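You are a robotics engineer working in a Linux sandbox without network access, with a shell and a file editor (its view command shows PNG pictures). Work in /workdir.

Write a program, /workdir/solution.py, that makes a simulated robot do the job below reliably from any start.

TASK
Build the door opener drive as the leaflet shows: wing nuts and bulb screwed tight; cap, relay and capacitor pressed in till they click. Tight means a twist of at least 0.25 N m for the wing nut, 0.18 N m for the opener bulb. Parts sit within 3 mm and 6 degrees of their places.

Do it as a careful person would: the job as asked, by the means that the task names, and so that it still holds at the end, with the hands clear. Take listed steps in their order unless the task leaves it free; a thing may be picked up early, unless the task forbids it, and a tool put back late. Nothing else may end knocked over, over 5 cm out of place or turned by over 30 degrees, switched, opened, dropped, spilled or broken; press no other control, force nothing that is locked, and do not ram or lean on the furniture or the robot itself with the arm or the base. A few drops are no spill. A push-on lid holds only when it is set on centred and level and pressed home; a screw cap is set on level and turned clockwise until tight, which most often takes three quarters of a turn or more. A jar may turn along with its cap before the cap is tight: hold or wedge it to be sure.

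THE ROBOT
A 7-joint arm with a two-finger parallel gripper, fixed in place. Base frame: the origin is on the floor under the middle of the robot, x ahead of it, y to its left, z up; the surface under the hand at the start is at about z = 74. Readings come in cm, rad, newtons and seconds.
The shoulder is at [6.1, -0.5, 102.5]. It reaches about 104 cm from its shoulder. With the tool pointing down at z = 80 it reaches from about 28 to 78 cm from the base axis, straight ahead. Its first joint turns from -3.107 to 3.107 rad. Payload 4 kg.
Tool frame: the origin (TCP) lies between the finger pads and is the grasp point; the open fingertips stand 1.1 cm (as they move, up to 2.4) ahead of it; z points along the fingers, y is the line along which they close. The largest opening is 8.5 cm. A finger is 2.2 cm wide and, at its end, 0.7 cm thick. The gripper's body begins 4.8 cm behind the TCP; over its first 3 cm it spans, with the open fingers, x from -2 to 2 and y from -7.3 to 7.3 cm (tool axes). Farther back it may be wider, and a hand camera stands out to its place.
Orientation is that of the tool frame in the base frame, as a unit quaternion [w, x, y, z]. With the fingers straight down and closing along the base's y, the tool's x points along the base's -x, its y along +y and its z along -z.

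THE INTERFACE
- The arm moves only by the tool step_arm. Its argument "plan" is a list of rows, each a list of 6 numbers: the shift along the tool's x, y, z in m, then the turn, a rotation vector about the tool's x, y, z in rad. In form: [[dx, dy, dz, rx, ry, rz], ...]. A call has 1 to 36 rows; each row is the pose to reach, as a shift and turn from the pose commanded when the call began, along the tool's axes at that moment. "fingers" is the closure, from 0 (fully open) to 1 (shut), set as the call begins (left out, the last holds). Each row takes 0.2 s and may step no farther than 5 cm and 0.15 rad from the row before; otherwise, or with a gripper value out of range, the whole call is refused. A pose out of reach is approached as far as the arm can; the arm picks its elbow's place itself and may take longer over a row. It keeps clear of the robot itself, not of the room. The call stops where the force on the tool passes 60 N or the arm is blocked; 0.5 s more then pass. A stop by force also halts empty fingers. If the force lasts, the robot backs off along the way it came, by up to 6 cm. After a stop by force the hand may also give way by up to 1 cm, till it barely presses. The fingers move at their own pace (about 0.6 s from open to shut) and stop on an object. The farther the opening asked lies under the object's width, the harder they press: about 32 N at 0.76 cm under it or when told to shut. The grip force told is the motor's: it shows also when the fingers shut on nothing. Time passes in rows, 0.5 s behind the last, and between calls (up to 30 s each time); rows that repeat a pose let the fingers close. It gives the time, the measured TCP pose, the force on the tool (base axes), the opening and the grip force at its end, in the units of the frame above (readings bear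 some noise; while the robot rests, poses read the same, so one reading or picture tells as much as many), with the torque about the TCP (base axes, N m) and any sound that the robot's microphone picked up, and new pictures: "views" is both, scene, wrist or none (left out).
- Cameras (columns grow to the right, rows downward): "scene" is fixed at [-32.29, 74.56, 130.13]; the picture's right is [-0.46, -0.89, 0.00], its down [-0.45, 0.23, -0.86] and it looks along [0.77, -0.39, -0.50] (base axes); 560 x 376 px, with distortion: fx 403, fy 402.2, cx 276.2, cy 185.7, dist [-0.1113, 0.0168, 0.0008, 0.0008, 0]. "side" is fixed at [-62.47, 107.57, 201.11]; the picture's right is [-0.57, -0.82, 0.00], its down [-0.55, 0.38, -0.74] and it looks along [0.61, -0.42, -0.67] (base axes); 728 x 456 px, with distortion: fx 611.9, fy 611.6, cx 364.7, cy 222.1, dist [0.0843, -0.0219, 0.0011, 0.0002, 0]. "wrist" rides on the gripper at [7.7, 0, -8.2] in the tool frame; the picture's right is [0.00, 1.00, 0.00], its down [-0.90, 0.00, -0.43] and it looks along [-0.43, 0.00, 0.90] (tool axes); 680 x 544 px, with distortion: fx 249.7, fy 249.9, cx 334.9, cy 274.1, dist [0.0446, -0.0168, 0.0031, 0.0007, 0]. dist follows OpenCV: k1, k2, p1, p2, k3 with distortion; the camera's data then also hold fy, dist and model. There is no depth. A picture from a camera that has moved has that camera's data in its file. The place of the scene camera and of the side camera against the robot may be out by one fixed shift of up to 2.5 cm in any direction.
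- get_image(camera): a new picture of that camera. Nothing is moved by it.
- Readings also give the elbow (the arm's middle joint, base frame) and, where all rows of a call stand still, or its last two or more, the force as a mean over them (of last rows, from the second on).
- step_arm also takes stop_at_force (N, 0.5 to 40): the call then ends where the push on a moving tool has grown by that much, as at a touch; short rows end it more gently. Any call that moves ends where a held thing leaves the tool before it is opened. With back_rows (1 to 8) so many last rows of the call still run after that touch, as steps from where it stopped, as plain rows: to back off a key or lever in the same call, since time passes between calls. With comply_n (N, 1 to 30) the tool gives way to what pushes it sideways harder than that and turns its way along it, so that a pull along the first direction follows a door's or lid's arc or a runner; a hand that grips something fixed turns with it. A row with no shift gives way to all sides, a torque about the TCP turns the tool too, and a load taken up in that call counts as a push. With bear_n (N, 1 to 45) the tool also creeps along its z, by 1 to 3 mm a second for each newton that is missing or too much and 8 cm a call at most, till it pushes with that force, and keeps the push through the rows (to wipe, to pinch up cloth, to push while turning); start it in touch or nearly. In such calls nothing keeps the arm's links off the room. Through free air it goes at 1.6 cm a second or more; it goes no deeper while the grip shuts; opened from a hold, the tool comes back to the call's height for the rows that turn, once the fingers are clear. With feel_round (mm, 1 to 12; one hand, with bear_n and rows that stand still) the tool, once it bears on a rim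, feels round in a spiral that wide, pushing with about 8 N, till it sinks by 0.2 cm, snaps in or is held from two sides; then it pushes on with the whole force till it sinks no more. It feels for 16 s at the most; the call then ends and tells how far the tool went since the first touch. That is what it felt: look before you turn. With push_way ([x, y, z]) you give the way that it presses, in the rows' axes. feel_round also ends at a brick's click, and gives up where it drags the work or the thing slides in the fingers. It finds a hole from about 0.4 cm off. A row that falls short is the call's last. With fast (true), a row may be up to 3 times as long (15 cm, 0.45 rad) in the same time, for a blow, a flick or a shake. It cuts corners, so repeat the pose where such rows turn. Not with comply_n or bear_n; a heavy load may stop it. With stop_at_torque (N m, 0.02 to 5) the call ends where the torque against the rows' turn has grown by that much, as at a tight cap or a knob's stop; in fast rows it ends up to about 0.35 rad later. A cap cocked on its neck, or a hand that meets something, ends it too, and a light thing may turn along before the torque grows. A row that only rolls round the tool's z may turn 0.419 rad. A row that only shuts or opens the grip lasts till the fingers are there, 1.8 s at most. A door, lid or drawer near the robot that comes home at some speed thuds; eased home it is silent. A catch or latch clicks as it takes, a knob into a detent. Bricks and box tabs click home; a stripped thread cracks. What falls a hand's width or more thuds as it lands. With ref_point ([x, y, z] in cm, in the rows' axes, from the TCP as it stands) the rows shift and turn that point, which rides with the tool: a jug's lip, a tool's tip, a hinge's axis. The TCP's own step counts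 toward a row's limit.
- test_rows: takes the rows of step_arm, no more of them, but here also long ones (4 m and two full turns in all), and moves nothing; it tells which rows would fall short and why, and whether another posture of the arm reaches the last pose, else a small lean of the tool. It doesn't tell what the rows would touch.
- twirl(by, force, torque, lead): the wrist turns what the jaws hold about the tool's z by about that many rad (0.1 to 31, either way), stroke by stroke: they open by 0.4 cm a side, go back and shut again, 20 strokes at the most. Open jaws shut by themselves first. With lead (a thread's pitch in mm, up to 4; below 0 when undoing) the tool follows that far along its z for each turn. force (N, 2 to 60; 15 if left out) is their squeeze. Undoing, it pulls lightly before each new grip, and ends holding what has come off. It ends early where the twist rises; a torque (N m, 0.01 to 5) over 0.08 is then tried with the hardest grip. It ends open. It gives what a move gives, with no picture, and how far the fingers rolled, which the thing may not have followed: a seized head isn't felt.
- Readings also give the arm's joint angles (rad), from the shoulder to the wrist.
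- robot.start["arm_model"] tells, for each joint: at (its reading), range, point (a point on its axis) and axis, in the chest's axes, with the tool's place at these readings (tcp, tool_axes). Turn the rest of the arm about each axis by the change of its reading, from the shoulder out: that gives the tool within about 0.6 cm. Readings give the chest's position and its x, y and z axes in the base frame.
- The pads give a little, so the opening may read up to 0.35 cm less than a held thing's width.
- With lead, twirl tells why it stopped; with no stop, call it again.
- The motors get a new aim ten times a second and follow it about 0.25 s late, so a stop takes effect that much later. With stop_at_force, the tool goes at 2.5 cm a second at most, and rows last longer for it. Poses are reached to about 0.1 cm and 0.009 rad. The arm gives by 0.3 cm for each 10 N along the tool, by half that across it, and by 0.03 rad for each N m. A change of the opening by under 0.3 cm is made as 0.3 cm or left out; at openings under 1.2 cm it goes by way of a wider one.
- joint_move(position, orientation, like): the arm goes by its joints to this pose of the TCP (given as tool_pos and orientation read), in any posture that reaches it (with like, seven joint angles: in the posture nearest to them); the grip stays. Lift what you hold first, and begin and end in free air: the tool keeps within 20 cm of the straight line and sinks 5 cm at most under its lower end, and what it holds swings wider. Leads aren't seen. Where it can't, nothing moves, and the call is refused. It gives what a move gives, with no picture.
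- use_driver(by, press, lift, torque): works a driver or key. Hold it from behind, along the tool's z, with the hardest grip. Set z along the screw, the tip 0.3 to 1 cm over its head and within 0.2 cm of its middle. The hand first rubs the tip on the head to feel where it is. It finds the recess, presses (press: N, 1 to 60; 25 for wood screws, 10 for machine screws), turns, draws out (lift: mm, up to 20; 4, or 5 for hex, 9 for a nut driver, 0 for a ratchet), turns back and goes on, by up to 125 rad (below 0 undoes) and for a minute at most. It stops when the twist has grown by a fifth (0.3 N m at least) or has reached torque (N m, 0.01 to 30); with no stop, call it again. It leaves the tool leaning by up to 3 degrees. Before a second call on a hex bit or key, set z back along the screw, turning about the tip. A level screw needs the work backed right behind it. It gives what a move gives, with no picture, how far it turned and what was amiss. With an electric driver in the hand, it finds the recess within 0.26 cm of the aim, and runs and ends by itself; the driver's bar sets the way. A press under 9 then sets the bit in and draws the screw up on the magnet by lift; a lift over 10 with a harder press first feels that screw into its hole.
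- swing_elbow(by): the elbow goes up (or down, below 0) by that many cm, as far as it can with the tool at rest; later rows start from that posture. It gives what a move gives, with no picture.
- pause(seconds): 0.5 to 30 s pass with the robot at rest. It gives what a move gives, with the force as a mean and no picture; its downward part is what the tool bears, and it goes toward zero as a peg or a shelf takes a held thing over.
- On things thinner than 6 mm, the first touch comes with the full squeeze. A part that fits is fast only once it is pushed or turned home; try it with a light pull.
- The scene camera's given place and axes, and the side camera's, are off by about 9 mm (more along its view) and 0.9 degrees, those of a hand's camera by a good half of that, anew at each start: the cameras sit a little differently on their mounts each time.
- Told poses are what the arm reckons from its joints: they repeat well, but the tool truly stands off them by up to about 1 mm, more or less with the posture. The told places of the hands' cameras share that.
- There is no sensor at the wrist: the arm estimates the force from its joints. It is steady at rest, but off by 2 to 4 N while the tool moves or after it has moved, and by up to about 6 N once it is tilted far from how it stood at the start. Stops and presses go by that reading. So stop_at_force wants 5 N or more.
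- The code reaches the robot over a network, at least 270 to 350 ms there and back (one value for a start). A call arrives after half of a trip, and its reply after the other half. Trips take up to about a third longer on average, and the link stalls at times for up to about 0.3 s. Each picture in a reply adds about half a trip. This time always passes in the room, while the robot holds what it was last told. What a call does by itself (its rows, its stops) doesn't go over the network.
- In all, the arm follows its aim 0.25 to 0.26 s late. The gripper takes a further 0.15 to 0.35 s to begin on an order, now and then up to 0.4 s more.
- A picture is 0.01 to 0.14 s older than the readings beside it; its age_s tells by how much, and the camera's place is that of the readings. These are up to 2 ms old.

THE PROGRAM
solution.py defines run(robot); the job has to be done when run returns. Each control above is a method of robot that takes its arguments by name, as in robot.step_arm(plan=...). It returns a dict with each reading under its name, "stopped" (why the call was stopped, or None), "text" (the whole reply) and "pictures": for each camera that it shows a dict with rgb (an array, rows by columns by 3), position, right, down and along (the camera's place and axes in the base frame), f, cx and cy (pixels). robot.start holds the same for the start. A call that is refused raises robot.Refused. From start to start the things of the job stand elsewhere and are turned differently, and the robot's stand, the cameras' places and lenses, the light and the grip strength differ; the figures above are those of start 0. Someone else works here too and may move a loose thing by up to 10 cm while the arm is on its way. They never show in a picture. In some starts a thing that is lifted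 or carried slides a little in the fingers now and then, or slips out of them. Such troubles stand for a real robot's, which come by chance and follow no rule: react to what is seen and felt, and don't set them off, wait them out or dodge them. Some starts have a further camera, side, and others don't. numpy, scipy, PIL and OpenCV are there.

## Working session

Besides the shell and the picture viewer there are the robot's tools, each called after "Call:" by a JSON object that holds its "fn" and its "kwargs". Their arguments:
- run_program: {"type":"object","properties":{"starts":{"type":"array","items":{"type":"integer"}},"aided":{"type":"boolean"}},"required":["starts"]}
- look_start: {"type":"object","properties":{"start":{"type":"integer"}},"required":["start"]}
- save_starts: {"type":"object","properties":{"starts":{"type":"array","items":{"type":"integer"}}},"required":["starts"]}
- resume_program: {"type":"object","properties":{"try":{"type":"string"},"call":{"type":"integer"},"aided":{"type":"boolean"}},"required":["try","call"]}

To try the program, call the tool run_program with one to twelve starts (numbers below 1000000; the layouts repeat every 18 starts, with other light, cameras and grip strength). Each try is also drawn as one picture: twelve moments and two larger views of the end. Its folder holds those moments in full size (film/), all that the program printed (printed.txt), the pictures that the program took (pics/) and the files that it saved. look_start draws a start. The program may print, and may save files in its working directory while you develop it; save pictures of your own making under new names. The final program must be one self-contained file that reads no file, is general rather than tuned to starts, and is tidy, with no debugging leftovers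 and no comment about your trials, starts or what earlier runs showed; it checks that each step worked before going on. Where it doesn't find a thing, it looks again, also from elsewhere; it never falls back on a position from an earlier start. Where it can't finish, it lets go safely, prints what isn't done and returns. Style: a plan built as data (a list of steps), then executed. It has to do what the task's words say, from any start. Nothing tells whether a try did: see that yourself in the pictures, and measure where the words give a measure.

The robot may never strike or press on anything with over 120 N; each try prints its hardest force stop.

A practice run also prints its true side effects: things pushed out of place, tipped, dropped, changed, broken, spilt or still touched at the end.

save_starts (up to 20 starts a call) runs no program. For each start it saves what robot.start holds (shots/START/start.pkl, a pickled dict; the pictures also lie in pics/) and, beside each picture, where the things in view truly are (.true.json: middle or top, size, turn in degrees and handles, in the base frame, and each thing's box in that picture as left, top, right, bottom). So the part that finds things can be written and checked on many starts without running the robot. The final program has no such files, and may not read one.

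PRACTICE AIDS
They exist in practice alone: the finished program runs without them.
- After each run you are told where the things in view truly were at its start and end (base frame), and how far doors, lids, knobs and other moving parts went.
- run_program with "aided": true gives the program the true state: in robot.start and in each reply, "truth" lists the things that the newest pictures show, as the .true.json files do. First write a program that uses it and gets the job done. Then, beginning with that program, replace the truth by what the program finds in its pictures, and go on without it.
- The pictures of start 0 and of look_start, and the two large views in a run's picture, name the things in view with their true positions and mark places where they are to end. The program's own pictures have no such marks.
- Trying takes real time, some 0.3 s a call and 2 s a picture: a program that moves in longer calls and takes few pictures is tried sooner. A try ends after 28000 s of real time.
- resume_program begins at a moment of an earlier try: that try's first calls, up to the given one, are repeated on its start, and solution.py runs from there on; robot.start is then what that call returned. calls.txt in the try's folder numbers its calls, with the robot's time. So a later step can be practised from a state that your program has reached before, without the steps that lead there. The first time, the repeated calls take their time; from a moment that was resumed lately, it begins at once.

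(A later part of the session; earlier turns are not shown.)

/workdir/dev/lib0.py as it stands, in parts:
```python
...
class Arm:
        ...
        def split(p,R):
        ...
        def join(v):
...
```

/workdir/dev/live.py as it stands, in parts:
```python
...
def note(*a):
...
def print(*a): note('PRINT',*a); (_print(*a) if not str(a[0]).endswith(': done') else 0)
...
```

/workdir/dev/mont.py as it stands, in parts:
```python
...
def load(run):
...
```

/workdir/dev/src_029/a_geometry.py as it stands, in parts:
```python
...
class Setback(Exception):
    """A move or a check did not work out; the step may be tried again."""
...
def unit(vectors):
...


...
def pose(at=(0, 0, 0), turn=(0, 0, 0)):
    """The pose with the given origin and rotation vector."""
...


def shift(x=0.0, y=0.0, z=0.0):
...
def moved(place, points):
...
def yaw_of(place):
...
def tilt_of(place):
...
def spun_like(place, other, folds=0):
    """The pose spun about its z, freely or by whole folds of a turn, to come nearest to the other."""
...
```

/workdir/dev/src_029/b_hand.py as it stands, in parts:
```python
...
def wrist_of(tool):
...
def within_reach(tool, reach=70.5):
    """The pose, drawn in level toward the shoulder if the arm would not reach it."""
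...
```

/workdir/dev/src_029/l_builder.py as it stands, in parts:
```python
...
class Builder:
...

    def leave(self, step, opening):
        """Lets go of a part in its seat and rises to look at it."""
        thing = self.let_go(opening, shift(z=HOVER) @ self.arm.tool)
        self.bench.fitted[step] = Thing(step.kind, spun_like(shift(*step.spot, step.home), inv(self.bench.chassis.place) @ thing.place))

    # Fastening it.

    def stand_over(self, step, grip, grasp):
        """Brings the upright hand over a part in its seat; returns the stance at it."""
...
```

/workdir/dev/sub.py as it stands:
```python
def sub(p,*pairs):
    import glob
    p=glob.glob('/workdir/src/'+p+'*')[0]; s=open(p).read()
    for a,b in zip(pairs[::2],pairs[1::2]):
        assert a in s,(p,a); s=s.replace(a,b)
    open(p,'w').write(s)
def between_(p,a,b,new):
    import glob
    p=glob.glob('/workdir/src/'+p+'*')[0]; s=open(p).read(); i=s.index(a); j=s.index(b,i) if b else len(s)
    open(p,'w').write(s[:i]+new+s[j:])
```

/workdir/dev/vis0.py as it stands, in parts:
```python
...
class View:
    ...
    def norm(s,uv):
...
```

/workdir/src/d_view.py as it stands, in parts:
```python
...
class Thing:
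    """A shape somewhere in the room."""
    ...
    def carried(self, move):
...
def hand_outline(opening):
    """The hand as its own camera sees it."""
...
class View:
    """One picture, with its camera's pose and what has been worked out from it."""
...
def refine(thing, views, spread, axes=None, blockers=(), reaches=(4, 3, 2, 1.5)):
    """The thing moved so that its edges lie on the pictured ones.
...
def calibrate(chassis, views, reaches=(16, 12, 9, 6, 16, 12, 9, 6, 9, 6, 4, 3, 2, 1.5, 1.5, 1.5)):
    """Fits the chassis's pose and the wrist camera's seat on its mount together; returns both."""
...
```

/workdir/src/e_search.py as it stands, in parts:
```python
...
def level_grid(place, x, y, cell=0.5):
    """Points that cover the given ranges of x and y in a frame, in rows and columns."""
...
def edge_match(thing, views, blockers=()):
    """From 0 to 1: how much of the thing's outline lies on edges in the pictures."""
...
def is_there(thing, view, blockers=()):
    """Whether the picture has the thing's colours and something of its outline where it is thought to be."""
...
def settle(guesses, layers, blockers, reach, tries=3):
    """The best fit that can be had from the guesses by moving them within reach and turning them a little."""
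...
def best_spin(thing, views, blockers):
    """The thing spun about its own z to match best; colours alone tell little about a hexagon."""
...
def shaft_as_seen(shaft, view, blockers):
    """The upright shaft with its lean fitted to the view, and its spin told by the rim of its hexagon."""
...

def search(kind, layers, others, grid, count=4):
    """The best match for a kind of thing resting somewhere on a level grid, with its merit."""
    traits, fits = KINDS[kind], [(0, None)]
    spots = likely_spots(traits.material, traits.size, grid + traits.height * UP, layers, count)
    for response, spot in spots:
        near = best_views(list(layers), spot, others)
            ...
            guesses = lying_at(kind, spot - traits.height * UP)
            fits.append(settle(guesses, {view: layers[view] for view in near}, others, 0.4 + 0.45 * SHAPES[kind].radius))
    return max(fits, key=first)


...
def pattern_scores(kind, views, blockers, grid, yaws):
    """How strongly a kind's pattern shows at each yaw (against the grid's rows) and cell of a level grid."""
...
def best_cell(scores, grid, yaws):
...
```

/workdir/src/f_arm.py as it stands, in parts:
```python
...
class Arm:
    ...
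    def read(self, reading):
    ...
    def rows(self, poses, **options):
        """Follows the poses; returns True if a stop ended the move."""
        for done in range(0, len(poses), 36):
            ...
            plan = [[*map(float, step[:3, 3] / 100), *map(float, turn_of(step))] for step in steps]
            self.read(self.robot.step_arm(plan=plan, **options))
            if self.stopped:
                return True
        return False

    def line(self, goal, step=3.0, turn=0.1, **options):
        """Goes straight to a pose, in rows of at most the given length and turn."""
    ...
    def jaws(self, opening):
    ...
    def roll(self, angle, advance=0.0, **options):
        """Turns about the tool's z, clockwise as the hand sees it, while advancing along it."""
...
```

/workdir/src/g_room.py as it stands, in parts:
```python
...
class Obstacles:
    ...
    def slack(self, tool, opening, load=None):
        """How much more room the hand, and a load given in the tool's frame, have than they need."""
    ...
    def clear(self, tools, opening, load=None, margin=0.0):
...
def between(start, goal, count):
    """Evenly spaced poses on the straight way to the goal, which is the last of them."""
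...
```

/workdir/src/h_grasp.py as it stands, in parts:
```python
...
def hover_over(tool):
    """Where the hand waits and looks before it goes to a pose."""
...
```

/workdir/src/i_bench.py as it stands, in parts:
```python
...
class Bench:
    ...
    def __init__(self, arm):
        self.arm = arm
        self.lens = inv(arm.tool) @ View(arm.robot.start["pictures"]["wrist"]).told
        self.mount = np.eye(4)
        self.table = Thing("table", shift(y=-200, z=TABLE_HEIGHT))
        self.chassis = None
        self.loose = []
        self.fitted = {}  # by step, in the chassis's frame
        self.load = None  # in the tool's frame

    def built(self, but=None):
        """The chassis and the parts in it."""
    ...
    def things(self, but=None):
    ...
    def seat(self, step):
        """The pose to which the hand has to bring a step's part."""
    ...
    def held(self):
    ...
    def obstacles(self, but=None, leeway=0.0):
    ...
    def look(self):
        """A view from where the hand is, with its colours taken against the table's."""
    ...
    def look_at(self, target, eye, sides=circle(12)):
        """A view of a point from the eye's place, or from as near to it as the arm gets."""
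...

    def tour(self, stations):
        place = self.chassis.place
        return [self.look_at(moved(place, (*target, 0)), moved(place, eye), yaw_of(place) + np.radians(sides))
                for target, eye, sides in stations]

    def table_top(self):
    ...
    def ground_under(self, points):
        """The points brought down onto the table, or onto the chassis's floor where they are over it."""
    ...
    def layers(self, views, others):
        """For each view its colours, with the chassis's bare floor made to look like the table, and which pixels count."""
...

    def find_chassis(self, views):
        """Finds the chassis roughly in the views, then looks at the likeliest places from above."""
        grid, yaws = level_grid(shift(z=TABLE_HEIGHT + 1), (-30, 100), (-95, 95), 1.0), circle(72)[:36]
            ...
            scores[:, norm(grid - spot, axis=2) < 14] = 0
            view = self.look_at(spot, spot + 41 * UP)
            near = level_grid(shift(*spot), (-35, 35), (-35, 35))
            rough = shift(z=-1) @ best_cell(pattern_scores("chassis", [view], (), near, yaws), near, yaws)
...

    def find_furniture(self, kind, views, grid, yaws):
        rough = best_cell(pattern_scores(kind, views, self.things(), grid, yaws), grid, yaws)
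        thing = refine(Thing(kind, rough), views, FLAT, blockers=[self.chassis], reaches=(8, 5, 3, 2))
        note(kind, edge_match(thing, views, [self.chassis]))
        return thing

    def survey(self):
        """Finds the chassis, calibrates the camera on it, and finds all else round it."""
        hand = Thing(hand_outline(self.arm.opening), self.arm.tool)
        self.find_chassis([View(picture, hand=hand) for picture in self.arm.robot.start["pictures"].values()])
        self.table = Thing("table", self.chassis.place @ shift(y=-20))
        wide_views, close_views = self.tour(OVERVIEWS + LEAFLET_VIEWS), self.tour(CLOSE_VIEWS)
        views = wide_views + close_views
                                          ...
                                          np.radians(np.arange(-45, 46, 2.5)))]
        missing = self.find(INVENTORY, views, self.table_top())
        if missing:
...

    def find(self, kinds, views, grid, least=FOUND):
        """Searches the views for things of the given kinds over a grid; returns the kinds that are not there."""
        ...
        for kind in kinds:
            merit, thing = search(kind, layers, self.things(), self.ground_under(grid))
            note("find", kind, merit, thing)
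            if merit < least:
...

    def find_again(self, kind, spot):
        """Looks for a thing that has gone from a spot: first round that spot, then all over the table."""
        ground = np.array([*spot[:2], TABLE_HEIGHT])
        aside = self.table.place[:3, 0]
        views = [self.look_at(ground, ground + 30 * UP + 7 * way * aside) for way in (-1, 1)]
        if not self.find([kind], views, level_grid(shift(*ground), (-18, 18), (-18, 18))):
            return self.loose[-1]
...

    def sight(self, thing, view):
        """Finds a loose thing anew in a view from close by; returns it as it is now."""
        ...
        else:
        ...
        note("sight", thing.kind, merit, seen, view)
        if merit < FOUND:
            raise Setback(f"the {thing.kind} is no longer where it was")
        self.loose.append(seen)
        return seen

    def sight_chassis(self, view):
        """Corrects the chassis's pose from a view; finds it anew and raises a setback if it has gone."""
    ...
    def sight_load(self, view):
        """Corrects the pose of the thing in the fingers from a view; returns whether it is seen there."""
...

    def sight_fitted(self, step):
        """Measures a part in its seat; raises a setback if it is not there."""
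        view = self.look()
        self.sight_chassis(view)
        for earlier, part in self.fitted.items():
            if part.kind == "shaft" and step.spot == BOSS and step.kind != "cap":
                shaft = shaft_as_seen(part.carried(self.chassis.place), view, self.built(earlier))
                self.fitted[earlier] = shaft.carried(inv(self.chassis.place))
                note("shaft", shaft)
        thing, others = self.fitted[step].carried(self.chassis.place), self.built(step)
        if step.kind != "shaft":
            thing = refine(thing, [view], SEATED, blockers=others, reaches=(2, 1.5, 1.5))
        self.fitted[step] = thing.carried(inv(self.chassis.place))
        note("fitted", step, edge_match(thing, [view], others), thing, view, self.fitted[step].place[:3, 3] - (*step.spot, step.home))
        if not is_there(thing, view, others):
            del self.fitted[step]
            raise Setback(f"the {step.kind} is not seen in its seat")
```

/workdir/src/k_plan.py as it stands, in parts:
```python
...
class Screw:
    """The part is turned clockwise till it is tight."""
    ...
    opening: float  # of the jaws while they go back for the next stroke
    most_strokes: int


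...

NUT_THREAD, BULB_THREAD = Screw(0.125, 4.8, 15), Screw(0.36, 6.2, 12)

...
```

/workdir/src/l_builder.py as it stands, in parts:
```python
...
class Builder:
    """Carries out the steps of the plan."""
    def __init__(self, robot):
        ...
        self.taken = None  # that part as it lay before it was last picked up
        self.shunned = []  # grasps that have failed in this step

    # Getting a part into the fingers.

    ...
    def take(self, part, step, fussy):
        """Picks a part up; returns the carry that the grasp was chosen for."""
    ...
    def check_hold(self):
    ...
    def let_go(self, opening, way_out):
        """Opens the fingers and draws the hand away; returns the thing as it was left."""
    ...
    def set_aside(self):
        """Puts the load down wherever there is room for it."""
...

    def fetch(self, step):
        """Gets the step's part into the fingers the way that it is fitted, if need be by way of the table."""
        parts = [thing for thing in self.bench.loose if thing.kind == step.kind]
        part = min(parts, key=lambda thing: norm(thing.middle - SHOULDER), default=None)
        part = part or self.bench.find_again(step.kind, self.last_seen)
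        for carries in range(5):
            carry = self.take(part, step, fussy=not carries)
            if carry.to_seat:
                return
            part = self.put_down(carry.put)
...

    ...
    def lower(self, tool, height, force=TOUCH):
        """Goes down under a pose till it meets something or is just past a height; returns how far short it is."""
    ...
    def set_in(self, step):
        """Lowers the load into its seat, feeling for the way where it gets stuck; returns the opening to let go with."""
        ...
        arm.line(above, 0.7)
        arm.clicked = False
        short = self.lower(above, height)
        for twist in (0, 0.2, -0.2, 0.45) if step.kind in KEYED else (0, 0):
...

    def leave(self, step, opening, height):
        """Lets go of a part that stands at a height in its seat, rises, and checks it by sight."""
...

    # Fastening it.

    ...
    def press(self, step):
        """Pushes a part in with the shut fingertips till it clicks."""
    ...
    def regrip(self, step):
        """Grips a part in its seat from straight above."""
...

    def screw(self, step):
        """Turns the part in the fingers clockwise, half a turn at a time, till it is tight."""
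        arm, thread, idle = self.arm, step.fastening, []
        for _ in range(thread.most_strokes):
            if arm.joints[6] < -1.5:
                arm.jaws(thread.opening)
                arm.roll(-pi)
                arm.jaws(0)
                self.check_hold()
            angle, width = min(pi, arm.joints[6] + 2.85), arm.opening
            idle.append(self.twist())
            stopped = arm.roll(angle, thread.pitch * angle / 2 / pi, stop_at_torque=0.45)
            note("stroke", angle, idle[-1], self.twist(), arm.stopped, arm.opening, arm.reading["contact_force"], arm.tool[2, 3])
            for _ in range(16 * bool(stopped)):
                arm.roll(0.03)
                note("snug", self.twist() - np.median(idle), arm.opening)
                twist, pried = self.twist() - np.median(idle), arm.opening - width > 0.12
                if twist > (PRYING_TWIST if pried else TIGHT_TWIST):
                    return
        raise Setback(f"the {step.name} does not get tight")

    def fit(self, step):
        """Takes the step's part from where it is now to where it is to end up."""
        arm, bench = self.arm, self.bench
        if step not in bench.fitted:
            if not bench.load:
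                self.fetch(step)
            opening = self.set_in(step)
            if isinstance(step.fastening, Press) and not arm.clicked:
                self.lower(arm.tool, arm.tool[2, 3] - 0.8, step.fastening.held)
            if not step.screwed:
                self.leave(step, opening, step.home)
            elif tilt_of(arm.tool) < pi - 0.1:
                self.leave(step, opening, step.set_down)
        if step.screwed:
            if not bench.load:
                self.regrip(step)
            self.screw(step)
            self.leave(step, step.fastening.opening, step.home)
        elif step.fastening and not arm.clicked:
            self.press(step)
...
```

```bash
cd /workdir; cat > /tmp/e.py <<'EOF'
exec(open('/workdir/dev/sub.py').read())
sub('f_','''            self.read(self.robot.step_arm(plan=plan, **options))
            if self.stopped:
''','''            try:
                self.read(self.robot.step_arm(plan=plan, **options))
            except self.robot.Refused as refusal:
                raise Setback(f"a move was refused: {refusal}") from refusal
            if self.stopped:
''')
between_('i_','    def survey(self):','        missing = self.find(INVENTORY','''    def survey(self, higher):
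        """Finds the chassis, calibrates the camera on it, and finds all else, looking from so much higher up."""
        self.table, self.mount = Thing("table", shift(y=-200, z=TABLE_HEIGHT)), np.eye(4)
        self.find_chassis(self.first_views, 41 + higher)
        self.table, self.loose = Thing("table", self.chassis.place @ shift(y=-20)), []
        wide_views, close_views = self.tour(OVERVIEWS + LEAFLET_VIEWS, higher), self.tour(CLOSE_VIEWS, higher)
        views = wide_views + close_views
        self.chassis, self.mount = calibrate(self.chassis, views)
        note("calibrated", [edge_match(self.chassis, [view]) for view in views])
        if min(edge_match(self.chassis, [view]) for view in close_views) < FOUND:
            raise Setback("the camera cannot be calibrated")
        self.table = self.find_furniture("table", wide_views, level_grid(self.chassis.place, (-100, 100), (-45, 45)),
                                         np.radians(np.arange(-12, 13, 2)))
        self.loose = [self.find_furniture("leaflet", wide_views, level_grid(self.chassis.place, (-45, 45), (10, 50)),
                                          np.radians(np.arange(-45, 46, 2.5)))]
''')
sub('i_','''        self.lens = inv(arm.tool) @ View(arm.robot.start["pictures"]["wrist"]).told
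        self.mount = np.eye(4)
        self.table = Thing("table", shift(y=-200, z=TABLE_HEIGHT))
        self.chassis = None
''','''        pictures, hand = arm.reading["pictures"], Thing(hand_outline(arm.opening), arm.tool)
        self.first_views = [View(picture, hand=hand) for picture in pictures.values()]
        self.lens = inv(arm.tool) @ View(pictures["wrist"]).told
        self.mount = np.eye(4)
        self.table = self.chassis = None
''','''        self.load = None  # in the tool's frame
''','''        self.load = None  # in the tool's frame
        self.doubted = []  # things that were not there at a closer look
''','''    def tour(self, stations):
        place = self.chassis.place
        return [self.look_at(moved(place, (*target, 0)), moved(place, eye), yaw_of(place) + np.radians(sides))
                for target, eye, sides in stations]
''','''    def tour(self, stations, higher=0.0):
        place = self.chassis.place
        return [self.look_at(moved(place, (*target, 0)), moved(place, eye) + higher * UP, yaw_of(place) + np.radians(sides))
                for target, eye, sides in stations]

    def look_round(self, point, height):
        """Views of a point from its left and its right."""
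        for way in (-7, 7):
            yield self.look_at(point, point + height * UP + way * self.table.place[:3, 0])
''','''    def find_chassis(self, views):
        """Finds the chassis roughly in the views, then looks at the likeliest places from above."""''',
'''    def find_chassis(self, views, height=41):
        """Finds the chassis roughly in the views, then looks at the likeliest places from a height."""''',
'''            view = self.look_at(spot, spot + 41 * UP)
''','''            view = self.look_at(spot, spot + height * UP)
''','''        aside = self.table.place[:3, 0]
        views = [self.look_at(ground, ground + 30 * UP + 7 * way * aside) for way in (-1, 1)]
''','''        views = list(self.look_round(ground, 30))
''','''self.ground_under(grid))
            note("find"''','''self.ground_under(grid), self.doubted)
            note("find"''','''        if merit < FOUND:
            raise Setback(f"the {thing.kind} is no longer where it was")
''','''        if merit < FOUND:
            self.doubted.append(thing)
            raise Setback(f"the {thing.kind} is no longer where it was")
''')
between_('i_','    def sight_fitted(self, step):',None,'''    def sight_fitted(self, step):
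        """Measures a part in its seat, from more sides if need be; raises a setback if it is not there."""
        point = self.fitted[step].carried(self.chassis.place).middle
        for view in itertools.chain([self.look()], self.look_round(point, 22)):
            self.sight_chassis(view)
            for earlier, part in self.fitted.items():
                if part.kind == "shaft" and step.spot == BOSS and step.kind != "cap":
                    shaft = shaft_as_seen(part.carried(self.chassis.place), view, self.built(earlier))
                    self.fitted[earlier] = shaft.carried(inv(self.chassis.place))
                    note("shaft", shaft)
            thing, others = self.fitted[step].carried(self.chassis.place), self.built(step)
            if step.kind == "nut":
                thing = best_spin(thing, [view], others)
            if step.kind != "shaft":
                thing = refine(thing, [view], SEATED, blockers=others, reaches=(2, 1.5, 1.5))
            note("fitted", step, edge_match(thing, [view], others), thing, view, (inv(self.chassis.place) @ thing.place)[:3, 3] - (*step.spot, step.home))
            if is_there(thing, view, others):
                self.fitted[step] = thing.carried(inv(self.chassis.place))
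                return
        del self.fitted[step]
        raise Setback(f"the {step.kind} is not seen in its seat")
''')
sub('e_','''def search(kind, layers, others, grid, count=4):
    """The best match for a kind of thing resting somewhere on a level grid, with its merit."""''','''def search(kind, layers, others, grid, doubted, count=4):
    """The best match for a kind of thing resting somewhere on a level grid, with its merit.

    A match counts for less where it repeats doubted ones.
    """''','''            fits.append(settle(guesses, {view: layers[view] for view in near}, others, 0.4 + 0.45 * SHAPES[kind].radius))
''','''            merit, thing = settle(guesses, {view: layers[view] for view in near}, others, 0.4 + 0.45 * SHAPES[kind].radius)
            doubts = sum(other.kind == kind and norm(other.middle - thing.middle) < 1.5 for other in doubted)
            fits.append((merit - 0.07 * doubts, thing))
''')
sub('k_','''    most_strokes: int
''','''    least_turns: float  # if it is tight sooner, it has jammed
    most_turns: float
''','Screw(0.125, 4.8, 15), Screw(0.36, 6.2, 12)','Screw(0.125, 4.8, 2, 7.5), Screw(0.36, 6.2, 1.5, 6)')
sub('l_','''        self.shunned = []  # grasps that have failed in this step
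''','''        self.shunned = []  # grasps that have failed in this step
        self.turns = 0.0  # that the part in work has been screwed in by
''')
between_('l_','    def fetch(self, step):','        for carries in range(5)','''    def fetch(self, step):
        """Gets the step's part into the fingers the way that it is fitted, if need be by way of the table."""
        bench = self.bench
        parts = [thing for thing in bench.loose if thing.kind == step.kind]
        if len(parts) < sum(other.kind == step.kind and other not in bench.fitted for other in PLAN):
            with suppress(*[Setback] if parts else []):
                parts = [bench.find_again(step.kind, self.last_seen)]
        part = min(parts, key=lambda thing: norm(thing.middle - SHOULDER))
''')
sub('l_','''        arm.clicked = False
        short''','''        arm.clicked, self.turns = False, 0.0
        short''')
between_('l_','    def leave(self, step, opening, height):','    # Fastening it.','''    def leave(self, step, opening):
        """Lets go of a part in its seat, rises, and checks it by sight."""
        place = inv(self.bench.chassis.place) @ self.let_go(opening, shift(z=HOVER) @ self.arm.tool).place
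        height = max(step.set_down - self.turns * step.fastening.pitch, step.home) if step.screwed else step.home
        self.bench.fitted[step] = Thing(step.kind, spun_like(shift(*step.spot, height), place))
        self.bench.sight_fitted(step)

''')
between_('l_','    def screw(self, step):',None,'''    def screw(self, step):
        """Turns the part in the fingers clockwise, half a turn at a time, till it is tight."""
        arm, thread, idle, most = self.arm, step.fastening, [], self.turns + step.fastening.most_turns
        while self.turns < most:
            if arm.joints[6] < -1.5:
                arm.jaws(thread.opening)
                arm.roll(-pi)
                arm.jaws(0)
                self.check_hold()
            wrist, width = arm.joints[6], arm.opening
            angle = min(pi, wrist + 2.85)
            idle.append(self.twist())
            stopped = arm.roll(angle, thread.pitch * angle / 2 / pi, stop_at_torque=0.45)
            self.turns += max(wrist - arm.joints[6], 0.5) / 2 / pi
            note("stroke", angle, idle[-1], self.twist(), arm.stopped, arm.opening, arm.reading["contact_force"], arm.tool[2, 3], self.turns)
            for _ in range(16 * bool(stopped)):
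                arm.roll(0.03)
                note("snug", self.twist() - np.median(idle), arm.opening)
                twist, pried = self.twist() - np.median(idle), arm.opening - width > 0.12
                if twist > (PRYING_TWIST if pried else TIGHT_TWIST):
                    if self.turns < thread.least_turns:
                        raise Setback(f"the {step.name} jams before it is home")
                    return
        raise Setback(f"the {step.name} does not get tight")

    def fit(self, step):
        """Takes the step's part from where it is now to where it is to end up."""
        arm, bench = self.arm, self.bench
        if step not in bench.fitted:
            if not bench.load:
                self.fetch(step)
            opening = self.set_in(step)
            if isinstance(step.fastening, Press) and not arm.clicked:
                self.lower(arm.tool, arm.tool[2, 3] - 0.8, step.fastening.held)
            if not step.screwed or tilt_of(arm.tool) < pi - 0.1:
                self.leave(step, opening)
        if step.screwed:
            if not bench.load:
                self.regrip(step)
            try:
                self.screw(step)
            finally:
                self.leave(step, step.fastening.opening)
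        elif step.fastening and not arm.clicked:
            self.press(step)

    def recover(self):
        """Frees the hand after a setback; a part that is still in the fingers stays there."""
        arm, bench = self.arm, self.bench
        if bench.load:
            self.last_seen = bench.held()[0].middle
            with suppress(Setback):
                arm.jaws(0)
                return self.check_hold()
            if bench.load.kind == "shaft" and norm((self.last_seen - self.taken.middle)[:2]) < 2:
                bench.loose.append(self.taken)
        bench.load = None
        arm.jaws(max(arm.opening + 1.2, 3))
        if bench.obstacles().slack(arm.tool, arm.opening) < 2:
            arm.line(hover_over(arm.tool), 1.2)

    def insist(self, name, action):
        """Calls an action with the number of the attempt till it works out, recovering after each setback."""
        for attempt in range(ATTEMPTS):
            try:
                return action(attempt)
            except Setback as setback:
                print(f"{name}: {setback}")
                note("setback", attempt)
                with suppress(Setback):
                    self.recover()
        raise Setback(f"the {name} has failed {ATTEMPTS} times")

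    def survey(self):
        self.insist("survey", lambda attempt: self.bench.survey(higher=1.5 * (attempt % 3)))

    def carry_out(self, step):
        self.shunned, self.last_seen = [], self.bench.seat(step)[:3, 3]
        self.insist(step.name, lambda _: self.fit(step))

    def withdraw(self):
        """Puts down what the hand may still hold, and takes the hand up clear of everything."""
        arm = self.arm
        with suppress(Setback):
            if self.bench.load:
                self.set_aside()
        with suppress(Setback):
            if self.bench.load:
                arm.line(shift(z=TABLE_HEIGHT - arm.tool[2, 3]) @ arm.tool, 0.4, stop_at_force=TOUCH)
                self.let_go(arm.opening + 1.2, hover_over(arm.tool))
            arm.line(within_reach(shift(z=max(TABLE_HEIGHT + 28 - arm.tool[2, 3], 0)) @ arm.tool), 2)


def run(robot):
    builder, steps_left = Builder(robot), list(PLAN)
    try:
        builder.survey()
        while steps_left:
            note("step", steps_left[0].name)
            builder.carry_out(steps_left[0])
            print(f"{steps_left.pop(0).name}: done")
    except Setback as setback:
        print(f"Stopped, since {setback}. Not done: {', '.join(step.name for step in steps_left)}.")
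    builder.withdraw()
''')
EOF
python /tmp/e.py; grep -h "stroke" runs/032_start15/log.txt | cut -c1-130 | head -30; grep -n "^ *[0-9]* " runs/032_start15/../032_start15/log.txt | grep -i "leaflet\|table"; grep -h " leaflet \| table " runs/03[12]*/log.txt | awk '{print $3,$4}' | tr '\n' ' '
```

```text
 146    382 stroke 3.14 0.08 0.09 None 0.40 [ 1.3 -0.6  3.8] 86.62
 147    386 stroke 2.86 0.09 -0.03 None 0.40 [ 0.6 -1.2  4.4] 86.54
 151    395 stroke 2.02 -0.08 -0.15 None 0.40 [ 1.3 -1.   0.2] 86.33
 155    405 stroke 3.14 0.08 -0.09 None 0.40 [1.6 0.5 1.6] 86.23
 159    416 stroke 3.14 -0.16 -0.05 None 0.40 [ 3.4  1.5 -0.5] 86.12
 163    426 stroke 3.14 -0.16 -0.10 None 0.40 [1.3 0.9 1.8] 86.08
 167    436 stroke 3.14 -0.05 -0.11 None 0.40 [0.7 1.4 1.2] 86.01
 171    447 stroke 3.14 -0.16 0.09 None 0.40 [1.8 0.3 2. ] 85.94
 175    456 stroke 3.14 -0.08 0.00 STOP 0.40 [-0.7 -0.8  0.6] 85.89
 198    499 stroke 3.14 0.11 -0.11 None 0.40 [ 0.  -1.5  6.8] 86.71
 199    502 stroke 1.88 -0.11 0.08 None 0.40 [-0.8 -0.3  6.1] 86.66
 203    511 stroke 1.92 -0.14 -0.02 None 0.40 [2.2 0.5 0.7] 86.26
 207    521 stroke 3.14 -0.06 -0.17 None 0.40 [2.4 1.2 1.8] 86.27
 211    531 stroke 3.14 -0.18 -0.12 None 0.40 [2.5 1.8 1.9] 86.17
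 215    542 stroke 3.14 0.00 -0.09 None 0.40 [2.3 0.1 0.1] 86.08
 219    553 stroke 3.14 -0.18 0.02 None 0.40 [ 0.9 -0.5  3.4] 86.05
 223    562 stroke 3.14 -0.09 -0.06 None 0.40 [2.2 1.2 0.9] 86.04
 227    573 stroke 3.14 -0.01 0.34 STOP 0.56 [ 2.  -0.5  1. ] 85.96
 353    861 stroke 3.14 0.00 -0.02 None 4.52 [-3.8 -4.7 -0.2] 83.20
 354    864 stroke 2.44 -0.02 0.06 None 4.52 [-1.5  1.3 -0.1] 83.08
 358    873 stroke 2.02 -0.16 -0.13 None 4.52 [-1.9 -3.7  1.8] 83.04
 362    883 stroke 3.14 -0.10 -0.15 None 4.52 [-2.4 -3.   1.4] 82.93
 366    894 stroke 3.14 -0.15 -0.16 None 4.48 [-2.3 -4.5  1.3] 82.68
 370    905 stroke 3.14 -0.01 -0.05 None 4.48 [-1.2 -4.   0.7] 82.50
 374    914 stroke 3.14 -0.17 -0.37 STOP 4.52 [ 1.9 -1.5 -0.3] 82.39
3:  36     80 table 0.61
4:  36     80 leaflet 0.64
table 0.60 leaflet 0.57 table 0.61 leaflet 0.61 table 0.57 leaflet 0.55 table 0.57 leaflet 0.56 table 0.59 leaflet 0.43 table 0.59 leaflet 0.59 table 0.61 leaflet 0.64 table 0.59 leaflet 0.52 table 0.60 leaflet 0.61 table 0.59 leaflet 0.64 table 0.60 leaflet 0.62 table 0.58 leaflet 0.61 table 0.57 leaflet 0.52 table 0.57 leaflet 0.55 
```

```bash
cd /workdir; cat > /tmp/e.py <<'EOF'
exec(open('/workdir/dev/sub.py').read())
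sub('l_','''            wrist, width = arm.joints[6], arm.opening
            angle = min(pi, wrist + 2.85)
''','''            angle, width = min(pi, arm.joints[6] + 2.85), arm.opening
''','self.turns += max(wrist - arm.joints[6], 0.5) / 2 / pi','self.turns += angle / 2 / pi')
between_('i_','    def find_furniture(','    def survey(','''    def find_furniture(self, kind, views, grid, yaws):
        """The best match for a big thing; further views are taken where it is a poor one."""
        for stations in ([], FURTHER_VIEWS):
            views = views + self.tour(stations)
            rough = best_cell(pattern_scores(kind, views, self.things(), grid, yaws), grid, yaws)
            thing = refine(Thing(kind, rough), views, FLAT, blockers=[self.chassis], reaches=(8, 5, 3, 2))
            note(kind, edge_match(thing, views, [self.chassis]))
            if edge_match(thing, views, [self.chassis]) > 0.35:
                break
        return thing

''')
EOF
python /tmp/e.py
cat >> dev/live.py <<'EOF'

def drop_test(robot):
    """dev only: fetch each part, drop it, recover it, set it aside"""
    b=Builder(robot); b.survey(); arm,B=b.arm,b.bench
    rng=np.random.default_rng(int(abs(B.chassis.place[0,3])*1000))
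    steps=[s for s in PLAN if s.kind in DROP and s.name not in('upper bearing',)]
    for step in steps:
        b.shunned,b.last_seen=[],B.seat(step)[:3,3]; note('step',step.name)
        try:
            parts=[t for t in B.loose if t.kind==step.kind]
            if not parts: note('NOPART'); continue
            def get(_):
                if not B.load: b.take(parts[rng.integers(len(parts))] if _==0 else B.find_again(step.kind,b.last_seen),step,False)
            b.insist(step.name,get)
            for k in range(40):
                way=unit((B.seat(step)[:3,3]-arm.tool[:3,3])*(1,1,0))
                goal=shift(*(way*rng.uniform(0,10)+rng.normal(0,2,3)*(1,1,0)+UP*rng.uniform(0,6)))@arm.tool@pose(turn=rng.normal(0,0.3,3)*(1,1,0))
                if norm(wrist_of(goal))<71 and B.obstacles().clear(between(arm.tool,goal,6)[2:],arm.opening+1.5,B.load,0.3): arm.line(goal); break
            note('DROP',B.held()[0]); b.last_seen=B.held()[0].middle; arm.jaws(arm.opening+1.5); arm.rows([arm.tool]*5)
            B.load=None
            if step.kind=='shaft' and norm((b.last_seen-b.taken.middle)[:2])<2: B.loose.append(b.taken)
            b.recover()
            b.insist(step.name,lambda _:B.load or b.fetch(step))
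            v=B.look(); note('RECOVERED',step.kind,B.sight_load(v)); b.set_aside()
        except Setback as e:
            note('FAILED',step.kind,str(e))
            with suppress(Setback): b.withdraw()
            B.load=None
    b.withdraw()
if globals().get('DROP'): _run=drop_test; ATTEMPTS=4
EOF
cat > solution.py <<'EOF'
RESUME=None; STOP=None; DROP="bearing shaft gear spacer bridge nut sprocket cap board capacitor relay".split()
exec(open('/workdir/dev/live.py').read())
EOF
python -c "exec(open('/workdir/solution.py').read())"
```

```text
(no output)
```

Call:
{"fn": "run_program", "kwargs": {"starts": [0,1,2,3,4,5], "aided": true}}

```text
start 0: the program ran to its end; ended at 2473 s after 1096 calls; force stops 0; side effects: do capacitor on the floor; do relay on the floor; picture: runs/033_start0/film.png
truly, at the start (base frame, cm): flanged bearing middle [27.2, 35.0, 75.0], turned 139.0 degrees; flanged bearing middle [30.5, 53.8, 75.0], turned -141.0 degrees; drive shaft middle [34.3, 62.6, 80.4], turned -45.0 degrees; nylon gear middle [22.2, 48.1, 75.6], turned -57.0 degrees; shaft spacer middle [25.9, 56.7, 74.6], turned -46.0 degrees; bearing bridge middle [20.8, 66.8, 75.3], turned 45.0 degrees; chain sprocket middle [86.0, 23.8, 74.8], turned 173.0 degrees; control board middle [76.5, 38.7, 74.8], turned 48.0 degrees; wing nut middle [73.8, 9.5, 75.0], turned -16.0 degrees; wing nut middle [62.0, 6.1, 75.0], turned -3.0 degrees; shaft cap middle [56.1, 14.5, 74.8], turned 127.0 degrees; motor capacitor middle [38.2, 22.2, 75.7], turned 173.0 degrees; motor relay middle [52.5, 6.6, 75.5], turned 165.0 degrees; opener bulb middle [46.3, 15.0, 75.9], turned -107.0 degrees; opener chassis middle [44.5, 37.5, 78.6], turned -45.0 degrees
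truly, at the end (base frame, cm): flanged bearing middle [9.0, 52.1, 75.0], turned -134.0 degrees; flanged bearing middle [30.5, 53.8, 75.0], turned -141.0 degrees; drive shaft middle [38.8, 56.5, 75.9], turned -143.0 degrees; nylon gear middle [18.2, 46.3, 75.6], turned 169.0 degrees; shaft spacer middle [-0.2, 57.2, 74.6], turned -30.0 degrees; bearing bridge middle [5.9, 66.8, 74.4], turned -180.0 degrees; chain sprocket middle [86.2, 23.7, 74.8], turned 176.0 degrees; control board middle [79.1, 34.2, 74.8], turned 33.0 degrees; wing nut middle [61.7, -2.6, 75.0], turned 9.0 degrees; wing nut middle [56.4, 15.2, 74.7], turned -76.0 degrees; shaft cap middle [61.8, 5.7, 74.8], turned 7.0 degrees; motor capacitor middle [92.0, 109.0, 1.7], turned 55.0 degrees; motor relay middle [74.0, -30.1, 1.4], turned -3.0 degrees; opener bulb middle [45.6, 15.9, 75.9], turned -109.0 degrees
lower bearing: the fingers closed to 0.00 cm instead of 2.72 cm
lower bearing: the bearing is no longer where it was
shaft: the shaft is no longer where it was
shaft: the shaft cannot be found
shaft: the shaft cannot be found
shaft: the shaft is no longer where it was
left wing nut: there is no way to grasp the nut
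left wing nut: there is no way to grasp the nut
left wing nut: there is no way to grasp the nut
left wing nut: there is no way to grasp the nut
sprocket: the fingers closed to 2.32 cm instead of 4.00 cm
sprocket: the sprocket cannot be found
sprocket: the sprocket cannot be found
sprocket: the sprocket cannot be found
board: there is no way to grasp the board
board: there is no way to grasp the board
board: there is no way to grasp the board
board: there is no way to grasp the board
capacitor: the capacitor cannot be found
capacitor: the capacitor cannot be found
capacitor: the capacitor cannot be found
capacitor: the capacitor cannot be found
relay: the relay cannot be found
relay: the relay cannot be found
relay: the relay cannot be found
relay: the relay cannot be found
calls 1096 pics 299 clock 2472.5 real 1053

start 1: the program ran to its end; ended at 1742 s after 789 calls; force stops 0; side effects: none; picture: runs/033_start1/film.png
truly, at the start (base frame, cm): flanged bearing middle [74.4, 5.6, 75.0], turned 109.0 degrees; flanged bearing middle [66.1, 1.9, 75.0], turned 13.0 degrees; drive shaft middle [80.3, -16.6, 80.4], turned -135.0 degrees; nylon gear middle [52.6, -4.1, 75.6], turned -117.0 degrees; shaft spacer middle [67.4, -7.1, 74.6], turned 91.0 degrees; bearing bridge middle [84.5, -3.2, 75.3], turned -45.0 degrees; chain sprocket middle [25.5, -34.4, 74.8], turned 76.0 degrees; control board middle [33.8, -55.2, 75.1], turned -59.0 degrees; wing nut middle [20.3, -55.0, 75.0], turned -113.0 degrees; wing nut middle [47.8, -56.8, 75.0], turned -123.0 degrees; shaft cap middle [38.0, -22.0, 74.8], turned -101.0 degrees; motor capacitor middle [22.8, -61.5, 75.7], turned -123.0 degrees; motor relay middle [40.1, -64.5, 75.5], turned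 94.0 degrees; opener bulb middle [35.1, -41.3, 75.9], turned -155.0 degrees
truly, at the end (base frame, cm): flanged bearing middle [65.6, 7.4, 75.4], turned 151.0 degrees; flanged bearing middle [61.0, 3.1, 75.0], turned 163.0 degrees; drive shaft middle [74.8, -14.4, 74.6], turned 30.0 degrees; nylon gear middle [42.3, -14.4, 75.6], turned -45.0 degrees; shaft spacer middle [53.6, -3.6, 74.6], turned 60.0 degrees; bearing bridge middle [82.1, -6.0, 75.1], turned -34.0 degrees; chain sprocket middle [24.0, -44.9, 74.8], turned 121.0 degrees; control board middle [74.9, 17.4, 74.8], turned -134.0 degrees; wing nut middle [14.5, -48.2, 75.0], turned -157.0 degrees; wing nut middle [49.1, -47.8, 74.7], turned -149.0 degrees; shaft cap middle [4.1, -53.1, 74.8], turned -71.0 degrees; motor capacitor middle [19.9, -58.3, 77.1], turned 175.0 degrees; motor relay middle [34.8, -66.0, 75.4], turned 103.0 degrees; opener bulb middle [35.1, -40.5, 75.9], turned -158.0 degrees
lower bearing: the bearing is no longer where it was
lower bearing: the bearing is no longer where it was
shaft: the shaft is no longer where it was
shaft: there is no way to grasp the shaft
shaft: there is no way to grasp the shaft
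shaft: there is no way to grasp the shaft
gear: the gear is no longer where it was
gear: the gear is no longer where it was
gear: the gear cannot be found
gear: the gear cannot be found
spacer: the fingers closed to 0.00 cm instead of 2.20 cm
spacer: the spacer is no longer where it was
left wing nut: there is no way to grasp the nut
right wing nut: the fingers closed to 1.79 cm instead of 0.39 cm
right wing nut: the fingers closed to 1.79 cm instead of 0.39 cm
right wing nut: the fingers closed to 1.79 cm instead of 0.39 cm
right wing nut: the fingers closed to 1.79 cm instead of 0.39 cm
relay: the part has slipped out of the fingers
calls 788 pics 179 clock 1741.8 real 727

start 2: the program ran to its end; ended at 2552 s after 1093 calls; force stops 0; side effects: none; picture: runs/033_start2/film.png
truly, at the start (base frame, cm): flanged bearing middle [67.5, -3.0, 75.0], turned 120.0 degrees; flanged bearing middle [41.7, -11.2, 75.0], turned -161.0 degrees; drive shaft middle [73.2, -16.6, 80.4], turned -135.0 degrees; nylon gear middle [68.9, 9.0, 75.6], turned -48.0 degrees; shaft spacer middle [49.2, -4.0, 74.6], turned -37.0 degrees; bearing bridge middle [77.4, -3.2, 75.3], turned -45.0 degrees; chain sprocket middle [40.0, -73.5, 74.8], turned 39.0 degrees; control board middle [36.7, -54.6, 75.8], turned -143.0 degrees; wing nut middle [28.7, -26.7, 75.0], turned 18.0 degrees; wing nut middle [48.4, -46.9, 75.0], turned -137.0 degrees; shaft cap middle [33.7, -46.6, 74.8], turned 94.0 degrees; motor capacitor middle [23.0, -38.1, 75.7], turned -166.0 degrees; motor relay middle [7.9, -55.4, 75.5], turned -89.0 degrees; opener bulb middle [11.1, -35.6, 75.9], turned 149.0 degrees; opener chassis middle [48.1, -26.9, 78.6], turned -135.0 degrees
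truly, at the end (base frame, cm): flanged bearing middle [57.5, 3.1, 75.0], turned -80.0 degrees; flanged bearing middle [44.1, -0.1, 75.0], turned 145.0 degrees; drive shaft middle [73.6, -31.1, 74.6], turned 93.0 degrees; nylon gear middle [65.7, 12.6, 75.6], turned 63.0 degrees; shaft spacer middle [42.0, -15.8, 75.1], turned 39.0 degrees; bearing bridge middle [19.0, -50.4, 74.4], turned 180.0 degrees; chain sprocket middle [37.8, -68.5, 74.8], turned -63.0 degrees; control board middle [50.2, -0.1, 74.8], turned -133.0 degrees; wing nut middle [-2.4, -53.8, 75.0], turned -179.0 degrees; wing nut middle [51.9, -38.7, 74.8], turned 172.0 degrees; shaft cap middle [30.7, -44.3, 74.8], turned 59.0 degrees; motor capacitor middle [24.2, -42.2, 77.1], turned -69.0 degrees; motor relay middle [5.0, -50.7, 75.5], turned 0.0 degrees; opener bulb middle [11.8, -34.5, 75.9], turned 129.0 degrees
lower bearing: the bearing is no longer where it was
lower bearing: the bearing is no longer where it was
lower bearing: the bearing is no longer where it was
shaft: there is no way to grasp the shaft
shaft: there is no way to grasp the shaft
shaft: there is no way to grasp the shaft
shaft: there is no way to grasp the shaft
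spacer: the fingers closed to 0.00 cm instead of 2.20 cm
spacer: the spacer is no longer where it was
spacer: the spacer is no longer where it was
spacer: the spacer cannot be found
spacer: the spacer cannot be found
left wing nut: there is no way to grasp the nut
right wing nut: there is no way to grasp the nut
right wing nut: the nut cannot be found
right wing nut: the nut cannot be found
right wing nut: the nut cannot be found
sprocket: the sprocket cannot be found
sprocket: the sprocket cannot be found
sprocket: the sprocket cannot be found
sprocket: the sprocket cannot be found
cap: the fingers met something on their way
board: the part has slipped out of the fingers
board: the part has slipped out of the fingers
board: the board is no longer where it was
board: the fingers met something on their way
calls 1083 pics 289 clock 2551.7 real 1141

start 3: the program ran to its end; ended at 1479 s after 630 calls; force stops 0; side effects: none; picture: runs/033_start3/film.png
truly, at the start (base frame, cm): flanged bearing middle [10.7, 46.4, 75.0], turned 59.0 degrees; flanged bearing middle [35.3, 25.3, 75.0], turned 42.0 degrees; drive shaft middle [37.8, 59.1, 80.4], turned -45.0 degrees; nylon gear middle [10.1, 66.5, 75.6], turned -68.0 degrees; shaft spacer middle [29.1, 32.8, 74.6], turned 0.0 degrees; bearing bridge middle [24.6, 62.9, 75.3], turned 50.0 degrees; chain sprocket middle [63.3, -0.8, 74.8], turned -121.0 degrees; control board middle [76.4, -8.9, 74.8], turned -123.0 degrees; wing nut middle [61.8, 13.1, 75.0], turned 38.0 degrees; wing nut middle [74.2, 8.8, 75.0], turned -179.0 degrees; shaft cap middle [78.0, 25.0, 74.8], turned -11.0 degrees; motor capacitor middle [82.1, 36.6, 75.7], turned 87.0 degrees; motor relay middle [75.7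, 1.9, 75.5], turned -168.0 degrees; opener bulb middle [43.0, 15.5, 75.9], turned 132.0 degrees; opener chassis middle [48.1, 34.0, 78.6], turned -45.0 degrees
truly, at the end (base frame, cm): flanged bearing middle [25.6, 42.8, 75.0], turned 141.0 degrees; flanged bearing middle [9.1, 52.1, 75.0], turned 52.0 degrees; drive shaft middle [37.1, 53.0, 75.4], turned -169.0 degrees; nylon gear middle [17.6, 49.6, 75.6], turned 58.0 degrees; shaft spacer middle [54.9, 5.7, 74.6], turned 164.0 degrees; bearing bridge middle [25.6, 62.5, 75.3], turned 57.0 degrees; chain sprocket middle [58.2, 2.0, 74.8], turned -113.0 degrees; control board middle [67.4, -10.1, 74.8], turned -44.0 degrees; wing nut middle [66.9, 14.4, 74.8], turned 19.0 degrees; wing nut middle [74.2, 8.8, 75.0], turned -179.0 degrees; shaft cap middle [58.3, 12.7, 74.8], turned 36.0 degrees; motor capacitor middle [61.9, 5.5, 77.1], turned 148.0 degrees; motor relay middle [70.0, -11.0, 76.6], turned -93.0 degrees; opener bulb middle [43.0, 15.5, 75.9], turned 132.0 degrees
lower bearing: there is no way to grasp the bearing
shaft: the shaft is no longer where it was
shaft: there is no way to grasp the shaft
shaft: there is no way to grasp the shaft
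shaft: there is no way to grasp the shaft
bridge: the part has slipped out of the fingers
left wing nut: the fingers closed to 0.00 cm instead of 0.39 cm
left wing nut: the nut is no longer where it was
right wing nut: there is no way to grasp the nut
right wing nut: there is no way to grasp the nut
right wing nut: there is no way to grasp the nut
right wing nut: there is no way to grasp the nut
relay: the fingers closed to 3.24 cm instead of 2.78 cm
calls 629 pics 120 clock 1478.7 real 798

start 4: the program ran to its end; ended at 2200 s after 944 calls; force stops 0; side effects: do nut0 on the floor; picture: runs/033_start4/film.png
truly, at the start (base frame, cm): flanged bearing middle [21.5, 36.9, 75.0], turned -20.0 degrees; flanged bearing middle [7.3, 70.0, 75.0], turned 34.0 degrees; drive shaft middle [30.7, 66.1, 80.4], turned -45.0 degrees; nylon gear middle [13.2, 55.3, 75.6], turned -14.0 degrees; shaft spacer middle [45.6, 58.6, 74.6], turned -84.0 degrees; bearing bridge middle [17.3, 70.4, 75.3], turned 45.0 degrees; chain sprocket middle [57.3, 27.7, 74.8], turned -139.0 degrees; control board middle [63.5, 7.2, 74.8], turned -54.0 degrees; wing nut middle [51.6, 4.6, 75.0], turned 49.0 degrees; wing nut middle [59.4, 19.5, 75.0], turned 137.0 degrees; shaft cap middle [41.2, 17.2, 74.8], turned 87.0 degrees; motor capacitor middle [73.6, 12.9, 75.7], turned -14.0 degrees; motor relay middle [68.3, 16.8, 75.5], turned -135.0 degrees; opener bulb middle [51.2, 14.0, 75.9], turned -62.0 degrees
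truly, at the end (base frame, cm): flanged bearing middle [14.6, 43.4, 75.0], turned -92.0 degrees; flanged bearing middle [7.3, 70.0, 75.0], turned 34.0 degrees; drive shaft middle [42.1, 63.3, 74.6], turned 77.0 degrees; nylon gear middle [7.1, 53.4, 75.6], turned -1.0 degrees; shaft spacer middle [17.8, 53.6, 74.6], turned 107.0 degrees; bearing bridge middle [15.9, 65.0, 75.0], turned -10.0 degrees; chain sprocket middle [51.8, 32.0, 76.1], turned -139.0 degrees; control board middle [53.5, 4.1, 74.8], turned -44.0 degrees; wing nut middle [73.7, -58.1, 1.0], turned 164.0 degrees; wing nut middle [55.5, 20.8, 75.0], turned -175.0 degrees; shaft cap middle [7.7, 14.0, 5.4], turned -132.0 degrees; motor capacitor middle [60.7, -0.6, 75.7], turned -138.0 degrees; motor relay middle [64.8, 12.1, 75.5], turned 0.0 degrees; opener bulb middle [49.4, 9.4, 75.8], turned 127.0 degrees
shaft: the shaft is no longer where it was
shaft: there is no way to grasp the shaft
shaft: there is no way to grasp the shaft
shaft: there is no way to grasp the shaft
gear: the part has slipped out of the fingers
bridge: there is no way to grasp the bridge
bridge: there is no way to grasp the bridge
bridge: there is no way to grasp the bridge
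bridge: there is no way to grasp the bridge
right wing nut: the part has slipped out of the fingers
sprocket: the sprocket cannot be found
sprocket: the sprocket cannot be found
sprocket: the sprocket cannot be found
sprocket: the sprocket cannot be found
cap: the cap cannot be found
cap: the cap cannot be found
cap: the cap cannot be found
cap: the cap cannot be found
relay: the part has slipped out of the fingers
calls 944 pics 238 clock 2199.9 real 984

start 5: the program ran to its end; ended at 1590 s after 690 calls; force stops 0; side effects: none; picture: runs/033_start5/film.png
truly, at the start (base frame, cm): flanged bearing middle [22.7, 43.0, 75.0], turned 102.0 degrees; flanged bearing middle [43.1, 60.5, 75.0], turned -41.0 degrees; drive shaft middle [37.8, 59.0, 80.4], turned -45.0 degrees; nylon gear middle [28.7, 51.8, 75.6], turned 19.0 degrees; shaft spacer middle [13.2, 63.2, 74.6], turned 59.0 degrees; bearing bridge middle [24.4, 63.3, 75.3], turned 45.0 degrees; chain sprocket middle [63.9, 39.8, 74.8], turned 45.0 degrees; control board middle [73.3, 10.0, 74.8], turned -6.0 degrees; wing nut middle [48.7, 9.3, 75.0], turned 137.0 degrees; wing nut middle [37.7, 18.6, 75.0], turned 130.0 degrees; shaft cap middle [57.2, -2.8, 74.8], turned 69.0 degrees; motor capacitor middle [62.1, 4.1, 75.7], turned -97.0 degrees; motor relay middle [79.3, -2.5, 75.5], turned -159.0 degrees; opener bulb middle [85.3, 26.9, 75.9], turned 171.0 degrees
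truly, at the end (base frame, cm): flanged bearing middle [22.8, 40.2, 75.0], turned -104.0 degrees; flanged bearing middle [43.0, 62.5, 75.0], turned -53.0 degrees; drive shaft middle [45.7, 58.4, 74.6], turned 161.0 degrees; nylon gear middle [8.3, 51.7, 75.6], turned 64.0 degrees; shaft spacer middle [27.1, 47.1, 74.6], turned -68.0 degrees; bearing bridge middle [-1.6, 67.0, 74.4], turned 0.0 degrees; chain sprocket middle [18.0, 51.0, 74.8], turned 121.0 degrees; control board middle [63.7, -6.6, 74.9], turned -43.0 degrees; wing nut middle [54.6, 12.9, 74.7], turned 153.0 degrees; wing nut middle [42.2, 32.8, 75.1], turned 171.0 degrees; shaft cap middle [53.0, 4.1, 74.8], turned 38.0 degrees; motor capacitor middle [63.6, -3.1, 78.5], turned -76.0 degrees; motor relay middle [62.6, 6.7, 75.4], turned 91.0 degrees; opener bulb middle [85.3, 26.9, 75.9], turned 171.0 degrees; opener chassis middle [48.1, 33.9, 78.6], turned -45.0 degrees
lower bearing: the fingers closed to 0.00 cm instead of 2.72 cm
lower bearing: the bearing is no longer where it was
lower bearing: there is no way to grasp the bearing
lower bearing: there is no way to grasp the bearing
lower bearing: there is no way to grasp the bearing
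shaft: there is no way to grasp the shaft
shaft: there is no way to grasp the shaft
shaft: there is no way to grasp the shaft
shaft: there is no way to grasp the shaft
right wing nut: there is no way to grasp the nut
right wing nut: there is no way to grasp the nut
right wing nut: there is no way to grasp the nut
right wing nut: there is no way to grasp the nut
calls 690 pics 158 clock 1590.3 real 999
```

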